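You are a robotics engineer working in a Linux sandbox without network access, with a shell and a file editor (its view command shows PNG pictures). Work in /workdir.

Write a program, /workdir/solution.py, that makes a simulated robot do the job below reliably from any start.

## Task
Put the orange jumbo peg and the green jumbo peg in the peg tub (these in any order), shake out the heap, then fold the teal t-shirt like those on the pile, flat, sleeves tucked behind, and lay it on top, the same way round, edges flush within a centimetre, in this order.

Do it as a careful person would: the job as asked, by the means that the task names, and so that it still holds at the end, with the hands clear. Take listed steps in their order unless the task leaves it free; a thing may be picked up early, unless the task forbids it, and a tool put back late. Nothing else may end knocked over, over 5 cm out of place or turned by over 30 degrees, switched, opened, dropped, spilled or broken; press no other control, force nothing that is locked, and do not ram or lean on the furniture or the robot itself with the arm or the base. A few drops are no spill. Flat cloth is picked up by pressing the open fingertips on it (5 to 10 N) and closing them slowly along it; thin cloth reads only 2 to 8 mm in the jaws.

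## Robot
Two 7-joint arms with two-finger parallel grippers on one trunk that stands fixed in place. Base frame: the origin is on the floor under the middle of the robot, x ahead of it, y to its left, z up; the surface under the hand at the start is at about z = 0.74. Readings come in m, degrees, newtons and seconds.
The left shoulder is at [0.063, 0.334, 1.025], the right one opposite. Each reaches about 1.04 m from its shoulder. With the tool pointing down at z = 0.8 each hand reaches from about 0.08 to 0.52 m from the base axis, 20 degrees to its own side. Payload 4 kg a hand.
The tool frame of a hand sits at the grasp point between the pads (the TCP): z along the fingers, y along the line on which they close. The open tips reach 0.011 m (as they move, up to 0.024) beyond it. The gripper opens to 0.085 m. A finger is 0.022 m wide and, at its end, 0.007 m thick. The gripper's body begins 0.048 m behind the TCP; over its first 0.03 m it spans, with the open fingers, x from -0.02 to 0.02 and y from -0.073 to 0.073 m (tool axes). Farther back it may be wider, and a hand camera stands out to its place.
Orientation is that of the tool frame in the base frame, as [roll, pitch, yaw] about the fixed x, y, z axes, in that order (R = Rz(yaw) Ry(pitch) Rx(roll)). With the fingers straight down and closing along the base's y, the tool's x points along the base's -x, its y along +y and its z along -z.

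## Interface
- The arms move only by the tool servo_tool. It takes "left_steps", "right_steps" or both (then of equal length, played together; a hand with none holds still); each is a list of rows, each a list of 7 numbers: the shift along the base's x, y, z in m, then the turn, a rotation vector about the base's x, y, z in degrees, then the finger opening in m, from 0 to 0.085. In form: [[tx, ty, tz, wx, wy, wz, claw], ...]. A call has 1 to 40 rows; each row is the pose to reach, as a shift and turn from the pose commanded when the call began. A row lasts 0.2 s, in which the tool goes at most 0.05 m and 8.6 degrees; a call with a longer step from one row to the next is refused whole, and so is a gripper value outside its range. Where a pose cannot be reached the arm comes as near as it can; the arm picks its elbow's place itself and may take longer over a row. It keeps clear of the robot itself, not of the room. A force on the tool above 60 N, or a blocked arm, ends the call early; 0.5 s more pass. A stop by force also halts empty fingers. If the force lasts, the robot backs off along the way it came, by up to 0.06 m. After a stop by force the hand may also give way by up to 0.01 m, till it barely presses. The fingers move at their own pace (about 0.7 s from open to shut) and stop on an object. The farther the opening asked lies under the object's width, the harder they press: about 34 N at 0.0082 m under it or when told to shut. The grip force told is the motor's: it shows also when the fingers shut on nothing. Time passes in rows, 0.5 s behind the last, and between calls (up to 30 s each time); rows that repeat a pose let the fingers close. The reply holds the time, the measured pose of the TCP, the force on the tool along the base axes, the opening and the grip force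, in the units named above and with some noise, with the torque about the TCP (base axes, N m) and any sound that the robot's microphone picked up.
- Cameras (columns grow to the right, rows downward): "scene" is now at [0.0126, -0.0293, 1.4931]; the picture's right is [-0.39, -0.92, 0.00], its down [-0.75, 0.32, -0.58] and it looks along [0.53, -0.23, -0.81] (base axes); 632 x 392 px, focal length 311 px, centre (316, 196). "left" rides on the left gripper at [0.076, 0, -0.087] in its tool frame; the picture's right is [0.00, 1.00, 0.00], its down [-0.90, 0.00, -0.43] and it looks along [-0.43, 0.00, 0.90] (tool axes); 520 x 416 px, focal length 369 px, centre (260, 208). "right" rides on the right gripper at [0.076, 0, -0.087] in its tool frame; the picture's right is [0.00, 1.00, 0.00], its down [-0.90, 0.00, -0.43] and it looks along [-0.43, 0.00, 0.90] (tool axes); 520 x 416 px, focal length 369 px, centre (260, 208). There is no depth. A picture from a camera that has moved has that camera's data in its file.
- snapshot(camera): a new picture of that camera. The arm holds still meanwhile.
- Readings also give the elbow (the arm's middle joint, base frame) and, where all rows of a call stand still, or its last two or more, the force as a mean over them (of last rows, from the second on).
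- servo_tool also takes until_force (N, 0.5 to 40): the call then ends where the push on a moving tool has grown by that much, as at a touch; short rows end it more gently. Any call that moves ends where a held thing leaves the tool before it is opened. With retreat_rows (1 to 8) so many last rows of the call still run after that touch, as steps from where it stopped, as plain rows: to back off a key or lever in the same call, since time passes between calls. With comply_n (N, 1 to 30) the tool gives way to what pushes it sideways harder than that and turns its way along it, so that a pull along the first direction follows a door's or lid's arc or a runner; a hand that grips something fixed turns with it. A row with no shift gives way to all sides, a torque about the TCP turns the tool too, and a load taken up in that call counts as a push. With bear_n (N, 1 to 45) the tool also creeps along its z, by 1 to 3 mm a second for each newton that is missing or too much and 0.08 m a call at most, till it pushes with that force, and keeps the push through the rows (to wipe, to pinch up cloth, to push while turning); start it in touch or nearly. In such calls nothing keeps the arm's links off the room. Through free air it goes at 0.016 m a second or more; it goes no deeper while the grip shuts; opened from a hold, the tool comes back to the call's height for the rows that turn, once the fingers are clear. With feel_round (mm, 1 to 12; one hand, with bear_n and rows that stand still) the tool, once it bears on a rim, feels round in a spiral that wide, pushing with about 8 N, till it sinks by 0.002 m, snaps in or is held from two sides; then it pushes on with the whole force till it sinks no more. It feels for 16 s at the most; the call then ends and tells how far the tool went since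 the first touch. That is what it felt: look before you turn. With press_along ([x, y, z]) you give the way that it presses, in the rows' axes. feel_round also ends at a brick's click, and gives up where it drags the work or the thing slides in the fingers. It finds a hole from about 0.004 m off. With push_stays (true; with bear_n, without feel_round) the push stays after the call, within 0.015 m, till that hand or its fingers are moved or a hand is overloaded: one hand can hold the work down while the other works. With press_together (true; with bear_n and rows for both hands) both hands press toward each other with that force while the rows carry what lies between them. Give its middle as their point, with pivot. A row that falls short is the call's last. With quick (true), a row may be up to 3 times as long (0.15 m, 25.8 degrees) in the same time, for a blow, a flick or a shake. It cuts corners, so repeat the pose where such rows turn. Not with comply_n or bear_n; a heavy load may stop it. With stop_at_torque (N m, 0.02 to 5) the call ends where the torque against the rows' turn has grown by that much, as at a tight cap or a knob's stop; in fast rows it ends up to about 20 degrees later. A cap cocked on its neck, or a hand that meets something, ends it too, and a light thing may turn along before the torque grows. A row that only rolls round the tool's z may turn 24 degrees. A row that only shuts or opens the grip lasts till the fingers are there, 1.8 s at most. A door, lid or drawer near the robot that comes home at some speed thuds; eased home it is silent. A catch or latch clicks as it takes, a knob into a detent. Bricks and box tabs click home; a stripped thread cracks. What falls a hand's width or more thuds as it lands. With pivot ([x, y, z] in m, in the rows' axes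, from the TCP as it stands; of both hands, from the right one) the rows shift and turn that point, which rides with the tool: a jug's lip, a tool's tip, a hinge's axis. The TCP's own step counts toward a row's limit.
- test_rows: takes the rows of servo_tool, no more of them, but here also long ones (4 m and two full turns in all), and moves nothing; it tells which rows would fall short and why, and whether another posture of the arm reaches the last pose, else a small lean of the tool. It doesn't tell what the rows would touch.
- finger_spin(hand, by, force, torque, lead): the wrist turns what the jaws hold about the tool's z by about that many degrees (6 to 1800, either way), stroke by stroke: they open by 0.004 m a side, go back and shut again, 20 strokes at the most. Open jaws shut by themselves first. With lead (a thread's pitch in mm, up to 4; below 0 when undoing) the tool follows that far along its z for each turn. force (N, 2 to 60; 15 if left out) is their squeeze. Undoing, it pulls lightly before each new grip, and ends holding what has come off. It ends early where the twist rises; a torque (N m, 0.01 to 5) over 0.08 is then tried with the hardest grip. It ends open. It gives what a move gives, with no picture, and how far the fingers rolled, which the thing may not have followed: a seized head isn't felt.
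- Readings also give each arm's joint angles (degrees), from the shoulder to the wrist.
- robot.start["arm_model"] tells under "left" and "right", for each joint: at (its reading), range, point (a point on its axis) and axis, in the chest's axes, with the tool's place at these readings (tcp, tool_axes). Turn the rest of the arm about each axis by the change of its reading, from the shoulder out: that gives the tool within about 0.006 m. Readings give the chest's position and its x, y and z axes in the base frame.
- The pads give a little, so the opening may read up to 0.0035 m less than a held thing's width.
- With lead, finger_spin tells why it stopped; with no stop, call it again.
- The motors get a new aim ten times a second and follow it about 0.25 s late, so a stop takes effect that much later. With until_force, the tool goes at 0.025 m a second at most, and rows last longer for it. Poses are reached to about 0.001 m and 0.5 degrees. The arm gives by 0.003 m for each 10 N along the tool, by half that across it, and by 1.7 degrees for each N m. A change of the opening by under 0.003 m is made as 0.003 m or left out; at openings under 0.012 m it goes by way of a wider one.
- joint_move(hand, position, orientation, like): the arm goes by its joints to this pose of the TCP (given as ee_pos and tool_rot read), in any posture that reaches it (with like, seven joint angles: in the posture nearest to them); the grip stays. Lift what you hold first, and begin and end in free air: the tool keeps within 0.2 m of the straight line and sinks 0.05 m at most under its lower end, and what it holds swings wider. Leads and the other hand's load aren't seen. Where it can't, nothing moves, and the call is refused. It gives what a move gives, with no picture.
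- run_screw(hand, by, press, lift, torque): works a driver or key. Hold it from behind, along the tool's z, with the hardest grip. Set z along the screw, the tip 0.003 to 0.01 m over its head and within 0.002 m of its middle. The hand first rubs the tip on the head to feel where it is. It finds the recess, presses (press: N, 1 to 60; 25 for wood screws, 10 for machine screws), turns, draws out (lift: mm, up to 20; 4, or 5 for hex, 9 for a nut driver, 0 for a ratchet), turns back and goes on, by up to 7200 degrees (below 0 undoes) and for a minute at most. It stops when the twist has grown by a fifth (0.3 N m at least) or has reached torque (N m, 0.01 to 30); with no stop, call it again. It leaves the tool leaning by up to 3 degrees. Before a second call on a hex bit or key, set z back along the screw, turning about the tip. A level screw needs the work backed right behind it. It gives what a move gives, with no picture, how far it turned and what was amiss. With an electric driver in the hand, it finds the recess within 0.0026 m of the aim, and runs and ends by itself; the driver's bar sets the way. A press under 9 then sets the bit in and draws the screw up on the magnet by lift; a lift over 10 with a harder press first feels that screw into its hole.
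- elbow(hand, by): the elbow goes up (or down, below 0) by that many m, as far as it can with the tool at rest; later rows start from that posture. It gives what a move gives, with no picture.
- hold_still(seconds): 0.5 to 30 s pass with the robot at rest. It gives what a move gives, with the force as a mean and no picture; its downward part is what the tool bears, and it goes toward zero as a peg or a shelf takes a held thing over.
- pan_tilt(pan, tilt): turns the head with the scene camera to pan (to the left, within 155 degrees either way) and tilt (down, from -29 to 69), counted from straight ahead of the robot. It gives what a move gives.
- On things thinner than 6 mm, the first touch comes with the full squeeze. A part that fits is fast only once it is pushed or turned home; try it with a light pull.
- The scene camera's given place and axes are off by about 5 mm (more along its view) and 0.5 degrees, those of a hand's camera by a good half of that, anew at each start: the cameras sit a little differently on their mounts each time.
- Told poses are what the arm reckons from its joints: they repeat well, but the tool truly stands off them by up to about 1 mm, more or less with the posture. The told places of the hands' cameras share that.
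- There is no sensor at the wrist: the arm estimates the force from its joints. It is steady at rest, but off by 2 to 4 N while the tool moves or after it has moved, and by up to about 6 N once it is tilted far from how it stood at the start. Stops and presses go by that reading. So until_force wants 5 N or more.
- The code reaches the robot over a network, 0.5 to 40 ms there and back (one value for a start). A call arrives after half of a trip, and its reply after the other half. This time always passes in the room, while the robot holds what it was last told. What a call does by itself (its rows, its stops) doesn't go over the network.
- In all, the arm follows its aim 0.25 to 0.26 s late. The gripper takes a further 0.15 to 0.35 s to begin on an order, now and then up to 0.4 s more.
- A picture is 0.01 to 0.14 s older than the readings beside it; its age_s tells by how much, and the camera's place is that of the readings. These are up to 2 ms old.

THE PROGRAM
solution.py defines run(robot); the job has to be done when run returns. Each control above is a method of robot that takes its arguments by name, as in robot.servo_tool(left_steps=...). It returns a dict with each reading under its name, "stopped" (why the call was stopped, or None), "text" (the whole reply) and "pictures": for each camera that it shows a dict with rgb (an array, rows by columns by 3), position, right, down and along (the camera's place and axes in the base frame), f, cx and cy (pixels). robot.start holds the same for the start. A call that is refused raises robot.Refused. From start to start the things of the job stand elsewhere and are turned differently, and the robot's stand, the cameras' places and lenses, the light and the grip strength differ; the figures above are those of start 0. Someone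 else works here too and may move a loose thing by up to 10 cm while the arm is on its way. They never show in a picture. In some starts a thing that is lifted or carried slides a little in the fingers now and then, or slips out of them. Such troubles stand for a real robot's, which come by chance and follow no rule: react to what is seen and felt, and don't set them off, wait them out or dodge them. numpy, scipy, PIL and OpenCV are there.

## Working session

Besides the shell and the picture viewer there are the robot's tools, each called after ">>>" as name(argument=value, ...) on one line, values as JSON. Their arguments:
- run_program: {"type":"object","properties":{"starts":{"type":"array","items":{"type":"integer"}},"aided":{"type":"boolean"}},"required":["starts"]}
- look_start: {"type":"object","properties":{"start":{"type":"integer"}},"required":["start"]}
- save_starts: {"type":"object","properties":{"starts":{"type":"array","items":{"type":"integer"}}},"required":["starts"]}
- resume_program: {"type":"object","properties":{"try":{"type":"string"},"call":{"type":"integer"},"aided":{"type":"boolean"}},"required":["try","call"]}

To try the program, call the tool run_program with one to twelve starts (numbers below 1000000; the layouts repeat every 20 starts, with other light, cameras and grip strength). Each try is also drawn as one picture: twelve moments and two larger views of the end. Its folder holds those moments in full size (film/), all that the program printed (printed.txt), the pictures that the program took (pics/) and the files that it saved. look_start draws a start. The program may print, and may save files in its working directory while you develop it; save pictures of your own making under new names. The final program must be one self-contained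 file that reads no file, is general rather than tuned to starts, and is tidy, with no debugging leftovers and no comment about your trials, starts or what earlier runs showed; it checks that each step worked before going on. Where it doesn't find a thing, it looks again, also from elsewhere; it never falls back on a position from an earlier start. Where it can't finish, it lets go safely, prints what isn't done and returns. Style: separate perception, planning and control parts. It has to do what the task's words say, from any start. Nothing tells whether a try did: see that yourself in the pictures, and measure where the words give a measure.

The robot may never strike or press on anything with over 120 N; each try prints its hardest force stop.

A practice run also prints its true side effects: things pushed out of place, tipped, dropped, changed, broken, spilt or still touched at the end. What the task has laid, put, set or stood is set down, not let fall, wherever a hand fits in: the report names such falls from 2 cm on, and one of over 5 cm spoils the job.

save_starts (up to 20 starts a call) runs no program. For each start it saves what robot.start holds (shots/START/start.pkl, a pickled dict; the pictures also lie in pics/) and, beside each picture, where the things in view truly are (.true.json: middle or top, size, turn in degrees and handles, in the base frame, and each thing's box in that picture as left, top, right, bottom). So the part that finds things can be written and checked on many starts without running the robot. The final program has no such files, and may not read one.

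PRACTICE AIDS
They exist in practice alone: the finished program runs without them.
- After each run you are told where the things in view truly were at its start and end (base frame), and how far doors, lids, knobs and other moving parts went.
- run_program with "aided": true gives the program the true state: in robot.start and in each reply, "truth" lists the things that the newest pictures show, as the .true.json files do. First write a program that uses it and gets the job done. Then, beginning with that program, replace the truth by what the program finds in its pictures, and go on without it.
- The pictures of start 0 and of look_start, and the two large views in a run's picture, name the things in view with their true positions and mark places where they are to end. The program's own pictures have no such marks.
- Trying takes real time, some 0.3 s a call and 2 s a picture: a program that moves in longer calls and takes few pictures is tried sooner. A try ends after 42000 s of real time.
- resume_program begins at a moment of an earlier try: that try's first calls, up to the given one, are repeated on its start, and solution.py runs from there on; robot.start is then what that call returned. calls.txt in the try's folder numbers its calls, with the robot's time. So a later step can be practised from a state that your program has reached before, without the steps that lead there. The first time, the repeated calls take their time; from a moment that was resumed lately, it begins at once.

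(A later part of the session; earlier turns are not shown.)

```bash
cd /workdir && cat src/40_control.py && cat dev/x.py && cat dev/mk.sh
```

```text
# ---------------------------------------------------------------- control

class Arms:
    """The arms, moved by absolute poses, with the head and the cameras."""

    def __init__(self, robot, kinematics):
        self.robot, self.kinematics = robot, kinematics
        self.reply, self.head = robot.start, robot.start["head pan, tilt"]
        self.pose = {}
        for hand in HANDS:
            gap = 0.0 if self.reply[hand + "_grasp_force"] > 3 else min(OPEN, self.gap(hand))
            self.pose[hand] = self.measured(hand, gap)

    def measured(self, hand, gap):
        rot = Rotation.from_euler("xyz", self.reply[hand + "_tool_rot"], degrees=True)
        return Pose(self.reply[hand + "_ee_pos"], rot, gap)

    def gap(self, hand):
        return self.reply[hand + "_finger_gap"]

    def force(self, hand):
        return np.array(self.reply[hand + "_contact_force"])

    def body(self, hand):
        return self.kinematics[hand].body(np.radians(self.reply[hand + "_joint angles"]))

    def play(self, rows, **options):
        """Run lists of poses, one per hand. Returns why the robot stopped early, or None."""
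        count = max(len(r) for r in rows.values())
        rows = {hand: r + [r[-1]] * (count - len(r)) for hand, r in rows.items()}
        for first in range(0, count, 40):
            steps = {}
            for hand, poses in rows.items():
                now = self.pose[hand]
                steps[hand + "_steps"] = [
                    [*(pose.p - now.p).tolist(), *(pose.rot * now.rot.inv()).as_rotvec(degrees=True).tolist(),
                     float(np.clip(pose.gap, 0.0, OPEN))] for pose in poses[first:first + 40]]
            self.reply = self.robot.servo_tool(**steps, **options)
            trouble = self.reply["stopped"]
            for hand, poses in rows.items():
                aim = poses[first:first + 40][-1]
                there = self.measured(hand, aim.gap)
                miss = np.linalg.norm(there.p - aim.p)
                if "out of reach" in self.reply["text"] and (miss > 0.006 or aim.angle_to(there) > 4):
                    trouble = trouble or "out of reach"
                self.pose[hand] = there if trouble or "bear_n" in options or miss > 0.004 else aim
            if trouble:
                return trouble
        return None

    def rows(self, waypoints, step=0.045, turn=8.0, rest=0):
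        """Rows through waypoints, each a dict of hand: pose; the hands reach each waypoint together."""
        rows = {hand: [] for point in waypoints for hand in point}
        now = {hand: self.pose[hand] for hand in rows}
        for point in waypoints:
            goal = {**now, **point}
            count = int(np.ceil(max(max(np.linalg.norm(goal[h].p - now[h].p) / step,
                                        goal[h].angle_to(now[h]) / turn, 1.0) for h in rows)))
            for hand in rows:
                rows[hand] += [now[hand].toward(goal[hand], k / count) for k in range(1, count + 1)]
            now = goal
        return {hand: r + [r[-1]] * rest for hand, r in rows.items()}

    def go(self, *waypoints, step=0.045, turn=8.0, rest=0, **options):
        return self.play(self.rows(waypoints, step, turn, rest), **options)

    def set_gap(self, hands, gap, rows=1, **options):
        return self.play({hand: [self.pose[hand].toward(self.pose[hand].but(gap=gap), k / rows)
                                 for k in range(1, rows + 1)] for hand in hands}, **options)

    def shift(self, hand, by, **options):
        return self.go({hand: self.pose[hand].but(shift=by)}, **options)

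    def holds(self, hand, thickness):
        return self.pose[hand].gap <= thickness < self.gap(hand)

    def travel(self, hand, pose):
        """Go through free air to a pose, in the elbow-up posture."""
        now = self.pose[hand]
        if now.tip[2] < TABLE + 0.095 or abs(now.gap - pose.gap) > 0.002:
            self.go({hand: now.but(gap=pose.gap, shift=max(0.0, TABLE + 0.1 - now.tip[2]) * UP)})
        q = self.kinematics[hand].posture(pose.p, pose.rot)
        like = {} if q is None else {"like": np.degrees(q).tolist()}
        try:
            self.reply = self.robot.joint_move(hand=hand, position=pose.p.tolist(),
                                               orientation=pose.rot.as_euler("xyz", degrees=True).tolist(), **like)
            self.pose[hand] = self.measured(hand, pose.gap)
        except self.robot.Refused:
            self.go({hand: pose})
        if np.linalg.norm(self.pose[hand].p - pose.p) > 0.02:
            raise Trouble(f"the {hand} hand didn't get through")

    def park(self, *hands):
        for hand in hands:
            pose = Pose([0.36, 0.46 * SIDE[hand], 1.1], tool(15 * SIDE[hand], 75), OPEN)
            if np.linalg.norm(self.pose[hand].p - pose.p) > 0.01:
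                self.travel(hand, pose)

    def turn_head(self, pan, tilt):
        if np.abs(np.subtract(self.head, (pan, tilt))).max() > 1:
            self.reply, self.head = self.robot.pan_tilt(pan=float(pan), tilt=float(tilt)), (pan, tilt)

    def view(self, camera):
        picture = self.robot.snapshot(camera=camera)["pictures"][camera]
        return View(picture, self.gap(camera) if camera in HANDS else None)


class ClothHands:
    """What the hands do with cloth. Each move checks that they still hold it."""

    PINCH_GAP, LOOSE_GAP = 0.042, 0.026

    def __init__(self, arms):
        self.arms = arms

    def holds(self, hand):
        return self.arms.holds(hand, 0.0008)

    def check(self, hands, stopped=None):
        for hand in hands:
            if not self.holds(hand):
                raise Trouble(f"the {hand} hand doesn't hold the shirt")
        if stopped:
            raise Trouble(f"the move was stopped: {stopped}")

    def hover(self, poses):
        for hand, pose in poses.items():
            self.arms.travel(hand, pose.opened(OPEN).but(shift=0.045 * UP - 0.07 * pose.ahead))

    def pinch(self, poses, floor=TABLE, thickness=0.01, outward=None):
        """Press the open fingertips on the cloth and close them slowly along it.

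        Where a hand has a way outward, only the finger on that side travels, so that the rest of the cloth stays put.
        """
        gap, lead = self.PINCH_GAP, dict.fromkeys(poses, np.zeros(3))
        for hand, way in (outward or {}).items():
            jaws = heading(poses[hand].jaws)
            lead[hand] = at(np.sign(jaws @ way) * gap / 2 * jaws, 0.0)

        def seated(clear):
            return {hand: pose.opened(gap).but(
                shift=lead[hand] + (floor + clear + 0.011 * abs(pose.rot.as_matrix()[2, 0]) - pose.tip[2]) * UP)
                for hand, pose in poses.items()}

        bias = np.clip(np.mean([self.arms.force(hand)[2] for hand in poses]), 0.0, 3.0)
        stopped = self.arms.go(seated(thickness + 0.03), seated(thickness + 0.008), seated(thickness))
        if not stopped:
            shares = [1.0] * (2 + round(thickness / 0.003)) + [0.8, 0.6, 0.4, 0.2, 0.0, 0.0, 0.0]
            stopped = self.arms.play(
                {hand: [self.arms.pose[hand].but(gap=share * gap, shift=(before - 1) * lead[hand])
                        for before, share in zip([1.0] + shares, shares)] for hand in poses},
                bear_n=float(7 + bias), press_along=[0, 0, -1])
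        self.check(poses, stopped)

    def carry(self, track, step=0.04, rest=0):
        self.check(track[0], self.arms.go(*track, step=step, rest=rest))

    def shake(self, hands, stroke=0.09):
        poses = {hand: self.arms.pose[hand] for hand in hands}
        self.check(hands, self.arms.play({hand: [pose.but(shift=-stroke * UP), pose] * 2 + [pose]
                                          for hand, pose in poses.items()}, quick=True))

    def pair(self):
        poses = self.arms.pose
        return Pair({hand: poses[hand].tip for hand in HANDS}, {hand: poses[hand].jaws for hand in HANDS})

    def stretch(self, widest):
        """Draw the hands apart till the cloth between them is taut."""
        pair = self.pair()
        way = at(heading(pair.bearing), 0.0)

        def apart(by):
            return {hand: self.arms.pose[hand].but(shift=SIDE[hand] * by / 2 * way) for hand in HANDS}

        def tension():
            return (self.arms.force("right") - self.arms.force("left")) @ way / 2

        if tension() < 3 and widest > pair.span + 0.004:
            self.arms.go(apart(widest - pair.span), step=0.005, until_force=5)
            if tension() > 5:
                self.arms.go(apart(-0.002 * tension()))
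        self.check(HANDS)

    def release(self, track):
        """Open the fingers a little and leave along a track."""
        self.arms.set_gap(track[0], self.LOOSE_GAP)
        self.arms.go(*[{hand: pose.but(gap=self.LOOSE_GAP) for hand, pose in poses.items()} for poses in track], step=0.03)

    def put_down(self, place):
        """Lower whatever a hand still holds to a place on the table, and let go."""
        held = [hand for hand in HANDS if self.holds(hand)]
        for hand in HANDS:
            if hand not in held:
                self.arms.park(hand)
        if held:
            middle = np.mean([self.arms.pose[hand].tip for hand in held], 0)
            if middle[2] > TABLE + 0.05:
                over = at(place - middle[:2], max(0.0, TABLE + 0.15 - middle[2]))
                self.arms.go({hand: self.arms.pose[hand].but(shift=over) for hand in held})
                for height, options in ((0.07, {}), (0.005, {"step": 0.005, "until_force": 6})):
                    self.arms.go({hand: self.arms.pose[hand].but(shift=(TABLE + height - self.arms.pose[hand].tip[2]) * UP)
                                  for hand in held}, **options)
            self.arms.set_gap(held, 0.04)
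            self.arms.park(*held)


def side_fold_stops_A(fit, grip, jaws, crease):
    across, along = fit.local(grip)
    radius, inward = abs(across - crease), -np.sign(crease) * left_of(fit.down)
    path = [(-radius * np.cos(a), 0.012 + 0.75 * radius * np.sin(a), -14 * a) for a in np.radians([45, 90, 135, 165, 180])]
    path += [(radius + 0.05, 0.018, -40), (radius + 0.06, 0.11, -15)]
    return [Stop(at(grip, TABLE + 0.005), jaws, True)] + [
        Stop(at(fit.place(crease, along) + by * inward, TABLE + up), jaws,
             favour=at(np.tan(np.radians(swing)) * inward, -1.0)) for by, up, swing in path]
def fold_side_A(self, cloth, fit, side):
    outward = side * left_of(fit.down)
    sleeve = cloth.extreme(outward, fit.place(side * 0.2, 0.12), 0.09) - 0.03 * outward
    corner = cloth.extreme(outward, fit.place(side * 0.16, SHIRT_LENGTH - 0.035), 0.02) - 0.024 * outward
    grips = [free_grip(cloth, self.bench, point) for point in (sleeve, corner)]
    def stops(hands):
        paths = [side_fold_stops_A(fit, grip, self.planner.easiest_jaws(hand, grip, bearing(outward), 0.006),
                                 side * 0.099) for hand, grip in zip(hands, grips)]
        return [dict(zip(hands, both)) for both in zip(*paths)]
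    track = self.planner.best_track(map(stops, (HANDS, HANDS[::-1])), good=0.0)
    self.handle(track, TABLE, 0.016, dict.fromkeys(HANDS,outward))
    self.arms.park(*HANDS)
SNAP=[0]
_carry=ClothHands.carry
def _carry2(s,*a,**k):
    _carry(s,*a,**k)
    if SNAP[0]:
        m=(s.arms.pose['left'].tip+s.arms.pose['right'].tip)/2
        s.arms.turn_head(round(bearing(m)/10)*10,55);s.arms.view('scene')
ClothHands.carry=_carry2
@dev
def run(robot):
    job=Job(robot)
    if int(robot.start['pictures']['scene']['rgb'].sum())%5<2: Job.fold_side=fold_side_A;log('  > VARIANT A')
    else: log('  > VARIANT B')
    job.survey()
    pile=job.bench.pile
    log('pile',pile.centre,bearing(pile.ahead),pile.length,pile.width,'tub',job.bench.tub.centre)
    job.put_pegs_away()
    job.arms.park('right')
    try: job.shake_out(job.look.shirt())
    except Trouble as t:
        log('TROUBLE',t);print(t);job.hands.put_down(job.bench.place(0.2))
    flat=job.spread()
    SNAP[0]=1
    strip=job.fold_sides(*flat)
    log('  > STRIP',strip.box.centre,bearing(strip.box.ahead),strip.box.length,'\n  > STRIP'.join(str((e*1000).round().astype(int)) for e in strip.edges.T))
    cloth=job.fold_in_half(strip)
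    packet,floor=squared_box(cloth.points,strip.box.ahead),TABLE
    log('  > PACKET',packet.centre,bearing(packet.ahead),packet.length,packet.width,'print',cloth.front_up and packet.local(cloth.emblem))
    for k in range(2):
        cloth=job.lay_on_pile(packet,floor)
        packet,floor=squared_box(cloth.points,pile.ahead),PILE_TOP
        log('  > OVERHANG',overhang(cloth,pile),'turn',round(bearing(packet.ahead)-bearing(pile.ahead),1),'print',cloth.front_up and pile.local(cloth.emblem))
    job.arms.park('left','right');job.arms.view('scene')
#!/bin/bash
# mk.sh : build solution.py = src + dev hooks + helpers + experiment
cd /workdir; cat src/*.py dev/hooks.py dev/common.py dev/x.py > solution.py; python3 -m py_compile solution.py
```

```bash
cd /workdir && cat src/50_job.py
```

```text
# ---------------------------------------------------------------- the job

class Lookout:
    """Finds the things of the job: roughly with the head, then from above with a hand."""

    HEAD_TURNS = ((-5, 55), (-35, 50), (25, 50), (-5, 69), (-5, 38))

    def __init__(self, arms, planner):
        self.arms, self.planner = arms, planner

    def from_above(self, hand, centre, height):
        pose = self.planner.lookout(hand, centre, height, self.arms.body(OTHER[hand]))
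        self.arms.travel(hand, pose.but(gap=0.0) if self.arms.holds(hand, PEG_THICKNESS) else pose)
        return self.arms.view(hand)

    def places(self, colour, z, least_area, last):
        """Places to look at: where the thing was last, then wherever the head sees its colour."""
        if last is not None:
            yield last
        for pan, tilt in self.HEAD_TURNS:
            self.arms.turn_head(pan, tilt)
            points, _ = find_patch(self.arms.view("scene"), colour, (0.8, 0.0), z, 0.68, least_area, 0.004)
            if points is not None:
                yield points.mean(0)

    def tub(self, last=None):
        """The tub's box, and a view of it and of the table before it."""
        for place in self.places("purple", TUB_RIM, 0.004, last):
            for _ in range(2):
                view = self.from_above("right", place - [0.1, 0.0], 0.42)
                points, whole = find_patch(view, "purple", place, TUB_RIM, 0.3, 0.004)
                if points is None:
                    break
                box = tightest_box(points)
                if whole and 0.09 < box.width and box.length < 0.16 and np.linalg.norm(box.centre - place) < 0.06:
                    return box, view
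                place = box.centre
        raise Trouble("the peg tub isn't to be found")

    def pile(self, last=None):
        """The box of the pile's top."""
        for place in self.places("pink", PILE_TOP, 0.015, last):
            for _ in range(3):
                view = self.from_above("left", place, 0.42)
                points, whole = find_patch(view, "pink", place, PILE_TOP - 0.01, 0.3, 0.015)
                if points is None:
                    break
                box = pile_box(points)
                if whole and 0.15 < box.width and box.length < 0.27 and np.linalg.norm(box.centre - place) < 0.03:
                    return box
                place = box.centre
        raise Trouble("the pile isn't to be found")

    def peg(self, colour, tub, view):
        """A peg's middle and the way to its jaws."""
        views = [view]
        for offset in ((-0.25, 0.0), (-0.1, 0.25), (0.1, 0.0), (-0.1, -0.15), None):
            peg = find_peg(views[-1], colour, views[-1].position[:2], 0.27)
            if peg:
                return peg
            if offset:
                views.append(self.from_above("right", tub.centre + offset, 0.4))
        for view in views:
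            peg = find_peg(view, colour, view.position[:2], 0.27, [PEG_ON_ARM])
            if peg:
                return peg
        raise Trouble(f"the {colour} peg isn't to be found")

    def shirt(self, last=None):
        """All of the shirt, as it lies."""
        for place in self.places("teal", TABLE + 0.02, 0.008, last):
            for height in (0.58, 0.62, 0.68):
                hand = "left" if place[1] > 0.05 else "right"
                self.arms.park(OTHER[hand])
                cloth = Cloth(self.from_above(hand, place - [0.07, 0.0], height), place)
                if not cloth.found:
                    break
                if cloth.whole:
                    return cloth
                place = (cloth.points.min(0) + cloth.points.max(0)) / 2
        raise Trouble("the teal t-shirt isn't to be found")


class Job:
    """The steps of the task. Each looks, acts, and looks again till its work is seen to be done."""

    def __init__(self, robot):
        kinematics = {hand: Kinematics(robot.start, hand) for hand in HANDS}
        self.arms, self.planner = Arms(robot, kinematics), Planner(kinematics)
        self.hands, self.look = ClothHands(self.arms), Lookout(self.arms, self.planner)
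        self.bench = None

    def survey(self):
        self.arms.park("right", "left")
        pile = self.look.pile()
        self.arms.park("left")
        self.bench = self.planner.bench = Bench(pile, self.look.tub()[0])

    def plan(self, hand, stops):
        track = self.planner.best_track([[{hand: stop} for stop in stops]], self.arms.body(OTHER[hand]))
        return [poses[hand] for poses in track]

    def put_pegs_away(self):
        for _ in range(10):
            self.bench.tub, view = self.look.tub(self.bench.tub.centre)
            inside = {colour: peg_in_tub(view, colour, self.bench.tub) for colour in ("green", "orange")}
            missing = [colour for colour, place in inside.items() if place is None]
            if not missing:
                return
            taken = [self.bench.tub.local(place)[0] for place in inside.values() if place is not None]
            spot = -0.021 if taken and taken[0] > 0 else 0.021
            peg = self.look.peg(missing[0], self.bench.tub, view)
            try:
                self.set_peg_down(self.pick_peg(missing[0], peg, spot), spot)
            except Trouble as trouble:
                print(f"{missing[0]} peg: {trouble}")
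                self.hands.put_down(self.bench.tub.centre + [-0.2, 0.0])
        raise Trouble("the pegs aren't both in the tub")

    def pick_peg(self, colour, peg, spot):
        """Take a peg by its spring. Returns the way from the fingertips to its middle, in the tool's axes."""
        arms, hand = self.arms, "right"
        for _ in range(4):
            over = Stop(at(peg[0], TABLE + 0.011), bearing(peg[1]) + 90, True)
            grasp = self.plan(hand, [over] + tub_stops(self.bench.tub, spot))[0]
            arms.travel(hand, grasp.but(shift=0.12 * UP, gap=OPEN))
            before, peg = peg, find_peg(arms.view(hand), colour, peg[0], 0.15, [PEG_ON_SIDE, PEG_ON_ARM])
            if peg is None:
                raise Trouble("it is no longer where it was")
            if np.linalg.norm(peg[0] - before[0]) < 0.015 and abs(peg[1] @ before[1]) > 0.97:
                break
        middle, way = peg
        rot = Rotation.from_euler("z", wrap(bearing(way) - bearing(before[1]), 180), degrees=True) * grasp.rot
        grasp = Pose(at(middle + 0.007 * way, TABLE) - tip_reach(0.037) * rot.apply(UP), rot, 0.037)
        arms.go({hand: grasp.but(shift=0.06 * UP)})
        arms.go({hand: grasp.but(shift=-0.002 * UP)}, step=0.003, until_force=6)
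        if arms.pose[hand].tip[2] > TABLE + 0.019:
            raise Trouble("a finger met something")
        arms.shift(hand, 0.003 * UP)
        arms.set_gap([hand], 0.0)
        arms.shift(hand, (TUB_RIM + 0.025 - arms.pose[hand].tip[2]) * UP)
        return rot.inv().apply(at(-0.007 * way, 0.0))

    def set_peg_down(self, offset, spot):
        arms, hand = self.arms, "right"
        for _ in range(3):
            if not arms.holds(hand, PEG_THICKNESS):
                break
            over, low = (pose.but(shift=-pose.rot.apply(offset)) for pose in
                         self.plan(hand, [Here(arms.pose[hand])] + tub_stops(self.bench.tub, spot))[1:])
            arms.go({hand: over}, step=0.03)
            if arms.holds(hand, PEG_THICKNESS) and tub_stayed(arms.view(hand), self.bench.tub):
                arms.go({hand: low}, step=0.003, until_force=5)
                if arms.pose[hand].tip[2] < TUB_RIM - 0.012:
                    arms.set_gap([hand], 0.03)
                    arms.shift(hand, 0.09 * UP)
                    return
            self.bench.tub, _ = self.look.tub(self.bench.tub.centre)
        raise Trouble("it doesn't go into the tub" if arms.holds(hand, PEG_THICKNESS) else "it isn't in the fingers")

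    def shake_out(self, cloth):
        """Pass the shirt from tip to farthest tip, shaking it each time, and lay it out between two far tips."""
        point, floor = heap_grip(cloth, self.bench)
        hand, outward, thickness = ("left" if point[1] > self.bench.middle else "right"), cloth.outward(point), 0.02
        self.arms.park(OTHER[hand])
        for least_length in (None, 0.47, 0.42, 0.38, 0.0):
            holder = OTHER[hand]
            if least_length is not None:
                point, outward, length = self.trailing_tip(hand)
                floor, thickness = TABLE, 0.01
            jaws = self.planner.easiest_jaws(hand, point, bearing(outward) + 90, 0.003, self.arms.body(holder))
            track = self.plan(hand, [Stop(at(point, floor + 0.005), jaws, True), Stop(at(point, floor + 0.12), jaws)])
            self.hands.hover({hand: track[0]})
            self.hands.pinch({hand: track[0]}, floor, thickness)
            if least_length is not None:
                if length > least_length and self.hands.holds(holder):
                    break
                self.arms.park(holder)
            track = self.plan(hand, [Here(self.arms.pose[hand])] + trail_stops(self.bench, hand, point, jaws))
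            self.hands.carry([{hand: pose} for pose in track[1:3]])
            self.hands.shake([hand])
            self.hands.carry([{hand: pose} for pose in track[3:]])
            hand = holder
        self.raise_pair(0.42, 0.53)
        self.lay_pair(self.bench.place(0.43, 0.06), 10.0, 100.0, 0.28)

    def trailing_tip(self, hand):
        """A pinch point at the tip that trails from the other hand, the way out there, and the cloth's length."""
        held = self.arms.pose[OTHER[hand]].tip
        near = self.bench.place(0.21) + SIDE[hand] * 0.1 * heading(70)
        cloth = Cloth(self.look.from_above(hand, near - [0.04, 0.0], 0.42), near, half=0.3)
        if not cloth.found:
            raise Trouble("the shirt's trailing end isn't in view")
        tip = cloth.extreme(cloth.points[np.linalg.norm(cloth.points - held[:2], axis=1).argmax()] - held[:2])
        outward = cloth.outward(tip)
        if not self.bench.free(tip, 0.01):
            raise Trouble("the shirt's trailing end isn't on the bare table")
        return tip - 0.016 * outward, outward, float(np.linalg.norm(at(tip, TABLE) - held))

    def here(self):
        return {hand: Here(self.arms.pose[hand]) for hand in HANDS}

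    def raise_pair(self, height, widest):
        """Lift the shirt in both hands before the robot, draw it taut and shake it."""
        stops = self.hands.pair().carry(self.bench.place(0.17), 90.0, 0.05, height, 3)
        self.hands.carry(self.planner.best_track([[self.here()] + stops])[1:])
        self.hands.stretch(widest)
        self.hands.shake(HANDS)

    def lay_pair(self, end, way, facing, drop):
        track = self.planner.best_track(([self.here()] + lay_stops(self.hands.pair(), end - [nearer, 0.0], way, facing, drop)
                                         for nearer in (0.0, 0.03, 0.05)), good=3.0)
        self.hands.carry(track[1:-2], step=0.035)
        self.hands.release(track[-2:])
        self.arms.park("left", "right")

    def pinch_pair(self, choices, care, height):
        """Pinch with both hands. Each choice gives every hand a point and the bearing that its jaws should best have."""
        def stops(choice):
            first = {hand: Stop(at(point, TABLE + 0.005), self.planner.easiest_jaws(hand, point, jaws, care), True)
                     for hand, (point, jaws) in choice.items()}
            pair = Pair({hand: first[hand].tip for hand in HANDS}, {hand: first[hand].jaws for hand in HANDS})
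            return [first] + pair.carry(self.bench.place(0.17), 90.0, 0.05, height, 3)

        poses = self.planner.best_track(map(stops, choices))[0]
        self.arms.park(*HANDS)
        self.hands.hover(poses)
        self.hands.pinch(poses)

    def lay_by_tips(self, cloth):
        """Take the shirt by the tip that hung lowest and the far tip that is farthest from it, and lay it out again."""
        lowest = cloth.extreme(heading(190))
        farthest = max((cloth.extreme(heading(way)) for way in (65, -45)), key=lambda tip: np.linalg.norm(tip - lowest))
        grips = [(free_grip(cloth, self.bench, tip - 0.016 * cloth.outward(tip)), bearing(cloth.outward(tip)) + 90)
                 for tip in sorted([lowest, farthest], key=lambda tip: -tip[1])]
        self.pinch_pair([dict(zip(HANDS, grips)), dict(zip(HANDS, grips[::-1]))], 0.003, 0.45)
        self.raise_pair(0.45, 0.5)
        self.lay_pair(self.bench.place(0.43, 0.06), 10.0, 100.0, 0.32)

    def folding_place(self, along):
        """A place on the middle line of the shirt as it is to lie for folding."""
        return self.bench.place(max(0.0, 0.33 - self.bench.near), -0.02) + along * heading(5)

    def lay_by_hem(self, cloth, fit):
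        """Take the shirt by its hem and lay it on its front: collar near, or else a quarter turn short of that."""
        sides, back_on = hem_sides(fit, cloth.front_up)
        self.pinch_pair([{hand: (free_grip(cloth, self.bench, fit.place(side * 0.14, SHIRT_LENGTH - 0.013)),
                                 bearing(fit.down) + 90) for hand, side in sides.items()}], 0.006, 0.52)
        self.raise_pair(0.52, self.hands.pair().span + 0.012)
        pair = self.hands.pair()
        self.arms.turn_head(bearing(pair.centre), 50)
        if (hangs_front_on(self.arms.view("scene"), at(pair.centre, TABLE + 0.3), heading(pair.bearing))
                or (cloth.front_up and not back_on)):
            self.lay_pair(self.bench.place(0.2, self.bench.width / 2 - 0.05), 90.0, 0.0, self.bench.width - 0.16)
        else:
            self.lay_pair(self.folding_place(0.42), 5.0, 95.0, 0.39)

    def lay_by_shoulders(self, cloth, fit):
        """Take the shirt by its shoulders, so that a turned-up hem falls out, and lay it down as it was."""
        self.pinch_pair([{hand: (free_grip(cloth, self.bench, fit.neck + SIDE[hand] * 0.125 * left_of(fit.down)
                                           + 0.06 * fit.down), bearing(fit.down) + 90) for hand in HANDS}], 0.006, 0.48)
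        self.raise_pair(0.48, self.hands.pair().span + 0.008)
        self.lay_pair(self.folding_place(0.065), 185.0, 95.0, 0.34)

    def spread(self):
        """Lay the shaken shirt out till it lies flat on its front with its collar toward the robot."""
        lifts = 0
        for _ in range(9):
            cloth = self.look.shirt(self.bench.place(0.25))
            fit = ShirtFit(cloth)
            in_line = not cloth.front_up and abs(bearing(fit.down)) < 20
            if in_line and fit.flat:
                return cloth, fit
            lifts += 1
            try:
                if lifts < 8 and in_line and fit.shows_top and fit.turn_up > 0.018:
                    self.lay_by_shoulders(cloth, fit)
                elif lifts < 7 and fit.shows_hem:
                    self.lay_by_hem(cloth, fit)
                elif lifts < 4 and cloth.area > 0.045 and np.ptp(cloth.points @ heading(100)) > 0.36:
                    self.lay_by_tips(cloth)
                else:
                    lifts = 0
                    self.shake_out(cloth)
            except Trouble as trouble:
                print(f"spreading the shirt: {trouble}")
                self.hands.put_down(self.bench.place(0.2))
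        raise Trouble("the shirt doesn't come to lie flat")

    def handle(self, track, floor, thickness, outward, pause=1):
        """Pinch with both hands at a track's start, follow it with a rest at one of its stops, and let go."""
        self.arms.park(*HANDS)
        self.hands.hover(track[0])
        self.hands.pinch(track[0], floor, thickness, outward)
        if pause > 1:
            self.hands.carry(track[1:pause], step=0.03, rest=8)
        self.hands.carry(track[pause:-2], step=0.025)
        self.hands.release(track[-2:])

    def fold_side(self, cloth, fit, side):
        """Fold one side onto the shirt's back, by the sleeve and the hem's corner."""
        outward = side * left_of(fit.down)
        sleeve = cloth.extreme(outward, fit.place(side * 0.2, 0.12), 0.09) - 0.018 * outward
        corner = cloth.extreme(outward, fit.place(side * 0.16, SHIRT_LENGTH - 0.04), 0.02) - 0.012 * outward
        grips = [free_grip(cloth, self.bench, point) for point in (sleeve, corner)]

        def stops(hands):
            paths = [side_fold_stops(fit, grip, self.planner.easiest_jaws(hand, grip, bearing(fit.down), 0.02),
                                     side * 0.099) for hand, grip in zip(hands, grips)]
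            return [dict(zip(hands, both)) for both in zip(*paths)]

        track = self.planner.best_track(map(stops, (HANDS, HANDS[::-1])), good=0.0)
        far = max(HANDS, key=lambda hand: track[0][hand].tip[:2] @ fit.down)
        self.handle(track, TABLE, 0.016, {far: fit.down})
        self.arms.park(*HANDS)

    def fold_sides(self, cloth, fit):
        for side in (1, -1):
            self.fold_side(cloth, fit, side)
            cloth = self.look.shirt(fit.place(0.0, 0.21))
        return Strip(cloth, fit.down)

    def fold_in_half(self, strip):
        track = self.planner.best_track(half_fold_stops(strip.box, 0.222, each) for each in STANCES)
        self.handle(track, TABLE, 0.012, dict.fromkeys(HANDS, -strip.box.ahead))
        return self.folded(sum(pose.tip[:2] for pose in track[-3].values()) / 2 - 0.07 * strip.box.ahead, TABLE)

    def folded(self, place, floor):
        hand = "left" if place[1] > -0.05 else "right"
        self.arms.park(OTHER[hand])
        return Cloth(self.look.from_above(hand, place, 0.42), place, floor + 0.012, 0.25)

    def lay_on_pile(self, packet, floor):
        track = self.planner.best_track(stack_stops(packet, floor, self.bench.pile, each) for each in STANCES)
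        self.handle(track, floor, 0.026, dict.fromkeys(HANDS, -packet.ahead), 5)
        return self.folded(self.bench.pile.centre, PILE_TOP)
```

```bash
cd /workdir && cat src/20_perception.py
```

```text
# ---------------------------------------------------------------- perception

# hue range in degrees, least saturation, least brightness
COLOURS = {"teal": (150, 205, 0.18, 0.03), "sunlit teal": (115, 205, 0.16, 0.03), "pink": (312, 370, 0.16, 0.15),
           "purple": (245, 305, 0.18, 0.1), "yellow": (22, 70, 0.35, 0.15), "orange": (5, 40, 0.25, 0.25),
           "green": (90, 175, 0.2, 0.1)}

# A t-shirt's body as (across, along) from the middle of its collar, and the room that its sleeves may take.
SHIRT_WIDTH, SHIRT_LENGTH, NECK_HALF = 0.32, 0.432, 0.054
HALF_BODY = np.array([[0, 0.018], [0.03, 0.014], [NECK_HALF, 0], [0.138, 0.053], [0.16, 0.18], [0.16, SHIRT_LENGTH]])
BODY = np.vstack([HALF_BODY, HALF_BODY[::-1] * [-1, 1]])
SLEEVES = np.array([[0.13, 0.04], [0.27, 0.04], [0.27, 0.27], [-0.27, 0.27], [-0.27, 0.04], [-0.13, 0.04]])

# Half of a peg's outline in mm, from its handles to its jaws, and the least match: lying on its side, or on one arm.
PEG_ON_SIDE = (np.array([[3, 0], [0, 3.5], [-39, 10.5], [-39, 14.3], [-3, 10.3], [27, 8.3], [39, 5], [39, 0], [24, 0],
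                         [18, 3.3], [11, 0]]), 0.53)
PEG_ON_ARM = (np.array([[-39, 0], [-39, 8.5], [39, 8.5], [39, 0]]), 0.7)


class View:
    """One picture with its camera; gap is the opening of the fingers before a hand's camera."""

    def __init__(self, picture, gap=None):
        self.rgb = np.asarray(picture["rgb"], np.float32) / 255
        self.position = np.array(picture["position"], float)
        self.axes = np.array([picture["right"], picture["down"], picture["along"]], float)
        self.f, self.centre = float(picture["f"]), np.array([picture["cx"], picture["cy"]], float)
        self.gap = gap

    def sample(self, points):
        """The colours at points in the room, and which of them are in the picture and clear of the fingers."""
        local = (points - self.position) @ self.axes.T
        flat = local[..., :2] / np.maximum(local[..., 2:], 1e-3)
        pixels = (self.centre - 0.5 + self.f * flat).astype(np.float32)
        seen = np.all((pixels >= 0) & (pixels <= np.array(self.rgb.shape[1::-1]) - 1), -1)
        if self.gap is not None:
            seen &= (np.abs(flat[..., 0]) < 4.1 * self.gap - 0.02) | (flat[..., 1] < 0.06 + 0.8 * self.gap)
        return cv2.remap(self.rgb, pixels, None, cv2.INTER_LINEAR), seen


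class Map:
    """A view laid out on a plane: a level one, or with axes given, any other."""

    def __init__(self, view, centre, half, cell, axes=((1, 0, 0), (0, 1, 0))):
        axes = np.array(axes, float)
        self.cell, self.corner = cell, axes @ centre - half
        steps = np.arange(-half, half, cell)
        self.rgb, self.seen = view.sample(centre + np.stack(np.meshgrid(steps, steps), -1) @ axes)
        self.hue, self.saturation, self.brightness = cv2.split(cv2.cvtColor(
            cv2.GaussianBlur(self.rgb, (0, 0), 0.7), cv2.COLOR_RGB2HSV))

    def coloured(self, name):
        low, high, saturation, brightness = COLOURS[name]
        return (((self.hue - low) % 360 <= high - low) & (self.saturation >= saturation)
                & (self.brightness >= brightness))

    def points(self, mask):
        return self.corner + self.cell * np.argwhere(mask)[:, ::-1]

    def cells(self, points):
        return (np.asarray(points) - self.corner) / self.cell

    def read(self, field, points):
        return ndimage.map_coordinates(field, self.cells(points).T[::-1], order=1, mode="nearest")

    def disc(self, radius):
        return cv2.getStructuringElement(cv2.MORPH_ELLIPSE, (2 * max(1, round(radius / self.cell)) + 1,) * 2)

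    def blobs(self, mask, least_area, bridge):
        """The patches of a mask with their holes filled, largest first."""
        mask = cv2.morphologyEx(mask.astype(np.uint8), cv2.MORPH_CLOSE, self.disc(bridge))
        labels, count = ndimage.label(ndimage.binary_fill_holes(mask))
        areas = np.bincount(labels.ravel(), minlength=count + 1)[1:] * self.cell ** 2
        return [labels == k + 1 for k in np.argsort(-areas) if areas[k] >= least_area]

    def whole(self, mask):
        """Whether all of a patch is in view."""
        inside = np.pad(self.seen[1:-1, 1:-1], 1)
        return bool(inside[ndimage.binary_dilation(mask)].all())


class Box:
    """A rectangle on a level: its length runs along ahead."""

    def __init__(self, points, ahead):
        self.ahead, self.left = unit(ahead), left_of(unit(ahead))
        local = points @ np.array([self.ahead, self.left]).T
        low, high = np.percentile(local, [0.05, 99.95], 0)
        self.length, self.width = high - low
        self.centre = (low + high) / 2 @ np.array([self.ahead, self.left])

    def local(self, points):
        return (np.asarray(points) - self.centre) @ np.array([self.ahead, self.left]).T

    def place(self, along, across):
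        return self.centre + along * self.ahead + across * self.left

    def distance(self, points):
        """How far points lie outside the box; below zero inside it."""
        return (np.abs(self.local(points)) - [self.length / 2, self.width / 2]).max(-1)


def tightest_box(points):
    _, (first, second), angle = cv2.minAreaRect(points.astype(np.float32))
    return Box(points, heading(angle if first >= second else angle + 90))


def side_edges(local, stations, thickness=0.012):
    """The right and left ends of points, given as (along, across), at each station along them."""
    bands = [local[np.abs(local[:, 0] - s) <= thickness / 2, 1] for s in stations]
    return np.array([(b.min(), b.max()) if len(b) else (np.nan, np.nan) for b in bands])


def squared_box(points, ahead):
    """The box round a folded garment, turned to the line midway between its sides."""
    box = Box(points, ahead)
    for _ in range(2):
        stations = np.linspace(-0.36, 0.36, 13) * box.length
        middles = side_edges(box.local(points), stations).mean(1)
        known = np.isfinite(middles)
        if known.sum() > 2:
            box = Box(points, box.ahead + np.polyfit(stations[known], middles[known], 1)[0] * box.left)
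    return box


def neck_notch(box, points):
    """How deep the far end of a box's contents is cut out in the middle."""
    local = box.local(points)[:, ::-1]
    ends = side_edges(local, np.arange(-0.07, 0.0701, 0.005), 0.006)[:, 1]
    return float(min(np.nanmax(ends[:10]), np.nanmax(ends[-10:])) - np.nanmin(ends[10:-10]))


def find_patch(view, colour, near, z, half, least_area, cell=0.002):
    """The points of the largest patch of a colour, and whether all of it is in view; (None, False) if there is none."""
    plan = Map(view, at(near, z), half, cell)
    patches = plan.blobs(plan.coloured(colour), least_area, 0.003)
    return (plan.points(patches[0]), plan.whole(patches[0])) if patches else (None, False)


def pile_box(points):
    """The box of the pile's top shirt, with ahead toward its collar."""
    box = squared_box(points, tightest_box(points).ahead)
    return max(box, Box(points, -box.ahead), key=lambda b: neck_notch(b, points))


def edge_field(picture, faint):
    """The edges in a picture as two fields that tell their direction, whichever side is the brighter."""
    dx, dy = (np.atleast_3d(cv2.Sobel(picture, -1, *order, scale=1 / 8)) for order in ((1, 0), (0, 1)))
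    size = (dx ** 2 + dy ** 2).sum(-1) + faint ** 2
    return (dx ** 2 - dy ** 2).sum(-1) / size, (2 * dx * dy).sum(-1) / size


def peg_match(plan, colour, half_outline, angles):
    """Where colour and edges best match a peg's outline: (score, middle, angle)."""
    red, green, blue = cv2.split(cv2.GaussianBlur(plan.rgb, (0, 0), 0.5))
    if colour == "orange":
        tint = np.maximum(red - green - np.maximum(0.9 * (green - blue), 2.5 * (blue - green)), -0.1) + 0.6 * red
    else:
        tint = np.maximum(green - np.maximum(red, blue), 0.0)
    edges = edge_field(plan.rgb, 0.03)
    outline = np.vstack([half_outline, half_outline[::-1] * [1, -1]]) / 1000
    best, size = (0.0, None, 0), round(0.048 / plan.cell)
    for angle in angles:
        corners = np.round((outline @ turn2(angle).T / plan.cell + size) * 8 + 3.5).astype(np.int32)
        peg = cv2.resize(cv2.fillPoly(np.zeros((16 * size + 8,) * 2, np.float32), [corners], 1), None,
                         fx=1 / 8, fy=1 / 8, interpolation=cv2.INTER_AREA)
        rim = edge_field(peg, 0.2)
        by_edges = sum(cv2.filter2D(a, -1, b) for a, b in zip(edges, rim)) / np.hypot(*rim).sum()
        window = cv2.dilate((peg > 0.5).astype(np.uint8), plan.disc(0.005)).astype(np.float32)
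        window /= window.sum()
        peg -= (peg * window).sum()
        peg /= np.sqrt((peg ** 2 * window).sum())
        mean, square, match = (cv2.filter2D(a, -1, b) for a, b in
                               ((tint, window), (tint ** 2, window), (tint, peg * window)))
        by_colour = match / np.sqrt(np.maximum(square - mean ** 2, 0) + 0.02 ** 2)
        score = plan.seen * np.sqrt(np.maximum(by_colour, 0) * np.maximum(by_edges, 0))
        top = np.unravel_index(score.argmax(), score.shape)
        if score[top] > best[0]:
            best = (float(score[top]), plan.corner + plan.cell * np.array(top[::-1]), angle)
    return best


def find_peg(view, colour, near, half, shapes=(PEG_ON_SIDE,)):
    """The middle of a peg and the way to its jaws, or None."""
    z = TABLE + 0.023
    for half_outline, least in shapes:
        score, middle, angle = peg_match(Map(view, at(near, z), half, 0.002), colour, half_outline, range(0, 360, 6))
        if score > least:
            _, middle, angle = peg_match(Map(view, at(middle, z), 0.055, 0.001), colour, half_outline,
                                         range(angle - 4, angle + 5, 2))
            return middle, heading(angle)
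    return None


def peg_in_tub(view, colour, tub):
    """The middle of what shows of a peg inside the tub, or None."""
    plan = Map(view, at(tub.centre, TABLE + 0.03), 0.09, 0.002)
    points = plan.points(plan.coloured(colour) & plan.seen)
    points = points[tub.distance(points) < -0.009]
    return points.mean(0) if len(points) * plan.cell ** 2 > 0.0003 else None


def tub_stayed(view, tub):
    """Whether what is seen of the tub is still within its box."""
    points, _ = find_patch(view, "purple", tub.centre, TUB_RIM, 0.2, 0.001)
    return points is not None and np.mean(tub.distance(points) > 0.01) < 0.03


def shirt_mask(plan):
    """The largest patch of teal cloth, or None."""
    cloth = cv2.morphologyEx(plan.coloured("sunlit teal").astype(np.uint8), cv2.MORPH_OPEN, np.ones((2, 2), np.uint8))
    teal = plan.coloured("teal")
    return next((patch for patch in plan.blobs(cloth, 0.006, 0.003) if teal[patch].mean() > 0.15), None)


def find_print(plan, mask):
    """The middle of the print on the shirt's front, or None where it doesn't show."""
    inner = cv2.erode(mask.astype(np.uint8), plan.disc(0.008)) > 0
    points = plan.points(inner & plan.coloured("yellow"))
    return np.median(points, 0) if len(points) * plan.cell ** 2 > 0.0009 else None


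def hangs_front_on(view, middle, line):
    """Whether the print is seen on a shirt that hangs round a place, with its width along a line."""
    plan = Map(view, middle, 0.24, 0.003, (at(line, 0.0), UP))
    mask = shirt_mask(plan)
    return mask is not None and find_print(plan, mask) is not None


class Cloth:
    """The shirt as it lies, seen from above."""

    def __init__(self, view, near, z=TABLE + 0.006, half=0.5):
        self.map, self.z = Map(view, at(near, z), half, 0.002), z
        self.mask = shirt_mask(self.map)
        self.found = self.mask is not None
        if self.found:
            self.points = self.map.points(self.mask)
            self.area = len(self.points) * self.map.cell ** 2
            self.whole = self.map.whole(self.mask)
            self.emblem = find_print(self.map, self.mask)
            self.front_up = self.emblem is not None
            self.depth = self.map.cell * (ndimage.distance_transform_edt(self.mask)
                                          - ndimage.distance_transform_edt(~self.mask))

    def extreme(self, way, near=None, within=np.inf):
        """The point of the cloth that lies farthest along a way, of those near a place."""
        points = self.points
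        if near is not None:
            apart = np.linalg.norm(points - near, axis=1)
            points = points[apart <= max(within, apart.min() + 0.01)]
        reach = points @ unit(way)
        return points[reach > reach.max() - 0.003].mean(0)

    def outward(self, point):
        """The way out of the cloth at a point of its edge."""
        return unit(point - self.points[np.linalg.norm(self.points - point, axis=1) < 0.045].mean(0))


def along_outline(corners, step=0.008):
    return np.vstack([np.linspace(a, b, int(np.linalg.norm(b - a) / step) + 2)[:-1]
                      for a, b in zip(corners[:-1], corners[1:])])


class ShirtFit:
    """The best match of a flat t-shirt to the cloth, laid on from the hem.

    collar is the middle of its top and down the way to its hem. neck is where the top is seen to be: that is
    nearer to the hem by turn_up, if the hem is turned up.
    """

    HEM = along_outline(np.array([[0.16, 0.26], [0.16, SHIRT_LENGTH], [-0.16, SHIRT_LENGTH], [-0.16, 0.26]]))
    TOP = along_outline(np.vstack([HALF_BODY[3:0:-1] * [-1, 1], HALF_BODY[:4]]))

    def __init__(self, cloth):
        self.cloth = cloth
        self.cell, self.corner = 0.004, np.array([-0.4, -0.2])
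        self.body, self.outside = self.templates()
        self.inner = np.argwhere(self.body[::2, ::2] > 0.5)[:, ::-1] * 2 * self.cell + self.corner
        self.sparse = cloth.map.corner + 4 * cloth.map.cell * np.argwhere(cloth.mask[::4, ::4])[:, ::-1]
        best = max((self.refine(guess, self.score, 1.0) for guess in self.guesses()), key=self.score)
        self.collar, self.down = best[:2], heading(best[2])
        self.cover, self.spill, self.hem, _ = self.measures(best)
        slid = max((best + at(by * self.down, 0.0) for by in np.arange(0, 0.1, 0.005)), key=self.top_score)
        slid = self.refine(slid, self.top_score, 0.4)
        self.neck, self.top = slid[:2], self.top_score(slid)
        self.turn_up = float((self.neck - self.collar) @ self.down)

    @staticmethod
    def refine(pose, score, stride):
        simplex = pose + stride * np.vstack([np.zeros(3), np.diag([0.015, 0.015, 6])])
        return optimize.minimize(lambda x: -score(x), pose, method="Nelder-Mead",
                                 options={"initial_simplex": simplex, "xatol": 5e-4, "fatol": 1e-4, "maxfev": 200}).x

    def templates(self):
        body, sleeves = (cv2.fillPoly(np.zeros((200, 200), np.float32),
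                                      [np.round((shape - self.corner) / self.cell * 16).astype(np.int32)], 1, shift=4)
                         for shape in (BODY, SLEEVES))
        return body, cv2.GaussianBlur(1 - np.maximum(body, sleeves), (0, 0), 1)

    @staticmethod
    def axes(angle):
        return np.array([left_of(heading(angle)), heading(angle)])

    def on_edge(self, part, pose, within):
        depth = self.cloth.map.read(self.cloth.depth, pose[:2] + part @ self.axes(pose[2]))
        return float(np.mean(1 / (1 + (depth / within) ** 2)))

    def top_score(self, pose):
        return self.on_edge(self.TOP, pose, 0.005)

    def measures(self, pose):
        """The shares of the body that are covered, of cloth beyond the shirt, and of hem and top on the cloth's edge."""
        axes = self.axes(pose[2])
        inner = self.cloth.map.read(self.cloth.depth, pose[:2] + self.inner @ axes)
        local = ((self.sparse - pose[:2]) @ axes.T - self.corner) / self.cell
        spill = ndimage.map_coordinates(self.outside, local.T[::-1], order=1, cval=1).sum() / len(self.inner)
        return (np.clip(0.5 + inner / 0.008, 0, 1).mean(), spill,
                self.on_edge(self.HEM, pose, 0.015), self.on_edge(self.TOP, pose, 0.008))

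    def score(self, pose):
        cover, spill, hem, top = self.measures(pose)
        return cover - 5 * spill + 0.7 * hem + 0.15 * top ** 2

    def guesses(self):
        """The likeliest poses among those that put the hem at the cloth's far end, for each way."""
        poses = []
        for angle in range(0, 360, 10):
            axes = self.axes(angle)
            local = self.sparse @ axes.T
            end = np.percentile(local[:, 1], 98)
            middle = np.median(local[local[:, 1] > end - 0.15, 0])
            poses.append(np.r_[np.array([middle, end + 0.008 - SHIRT_LENGTH]) @ axes, angle])
        scores = np.array([self.score(pose) for pose in poses])
        peaks = np.flatnonzero((scores >= np.roll(scores, 1)) & (scores >= np.roll(scores, -1)))
        return [poses[k] for k in peaks[np.argsort(-scores[peaks])[:4]]]

    def place(self, across, along):
        return self.collar + across * left_of(self.down) + along * self.down

    def local(self, points):
        return (points - self.collar) @ np.array([left_of(self.down), self.down]).T

    @property
    def shows_hem(self):
        return self.hem > 0.78 and self.cover > 0.6 and self.spill < 0.028

    @property
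    def shows_top(self):
        return self.hem > 0.72 and self.top > 0.55 and self.turn_up < 0.1

    @property
    def flat(self):
        return self.shows_hem and self.top > 0.67 and self.cover > 0.93 and self.turn_up < 0.018


class Strip:
    """The shirt with its sides folded in: a box with ahead toward the hem, and the half widths along it."""

    def __init__(self, cloth, ahead):
        self.box = squared_box(cloth.points, ahead)
        stations = np.arange(0.05, self.box.length - 0.02, 0.02) - self.box.length / 2
        self.edges = side_edges(self.box.local(cloth.points), stations)
        self.box.centre = self.box.place(0.0, np.nanmedian(self.edges.mean(1)))
        self.edges = np.abs(self.edges - np.nanmedian(self.edges.mean(1)))


def overhang(cloth, pile):
    """How far the shirt stands out beyond the pile's near, far, right and left edges."""
    local = pile.local(cloth.points)
    low, high = np.percentile(local, [0.1, 99.9], 0)
    return np.array([-low[0], high[0], -low[1], high[1]]) - np.repeat([pile.length, pile.width], 2) / 2
```

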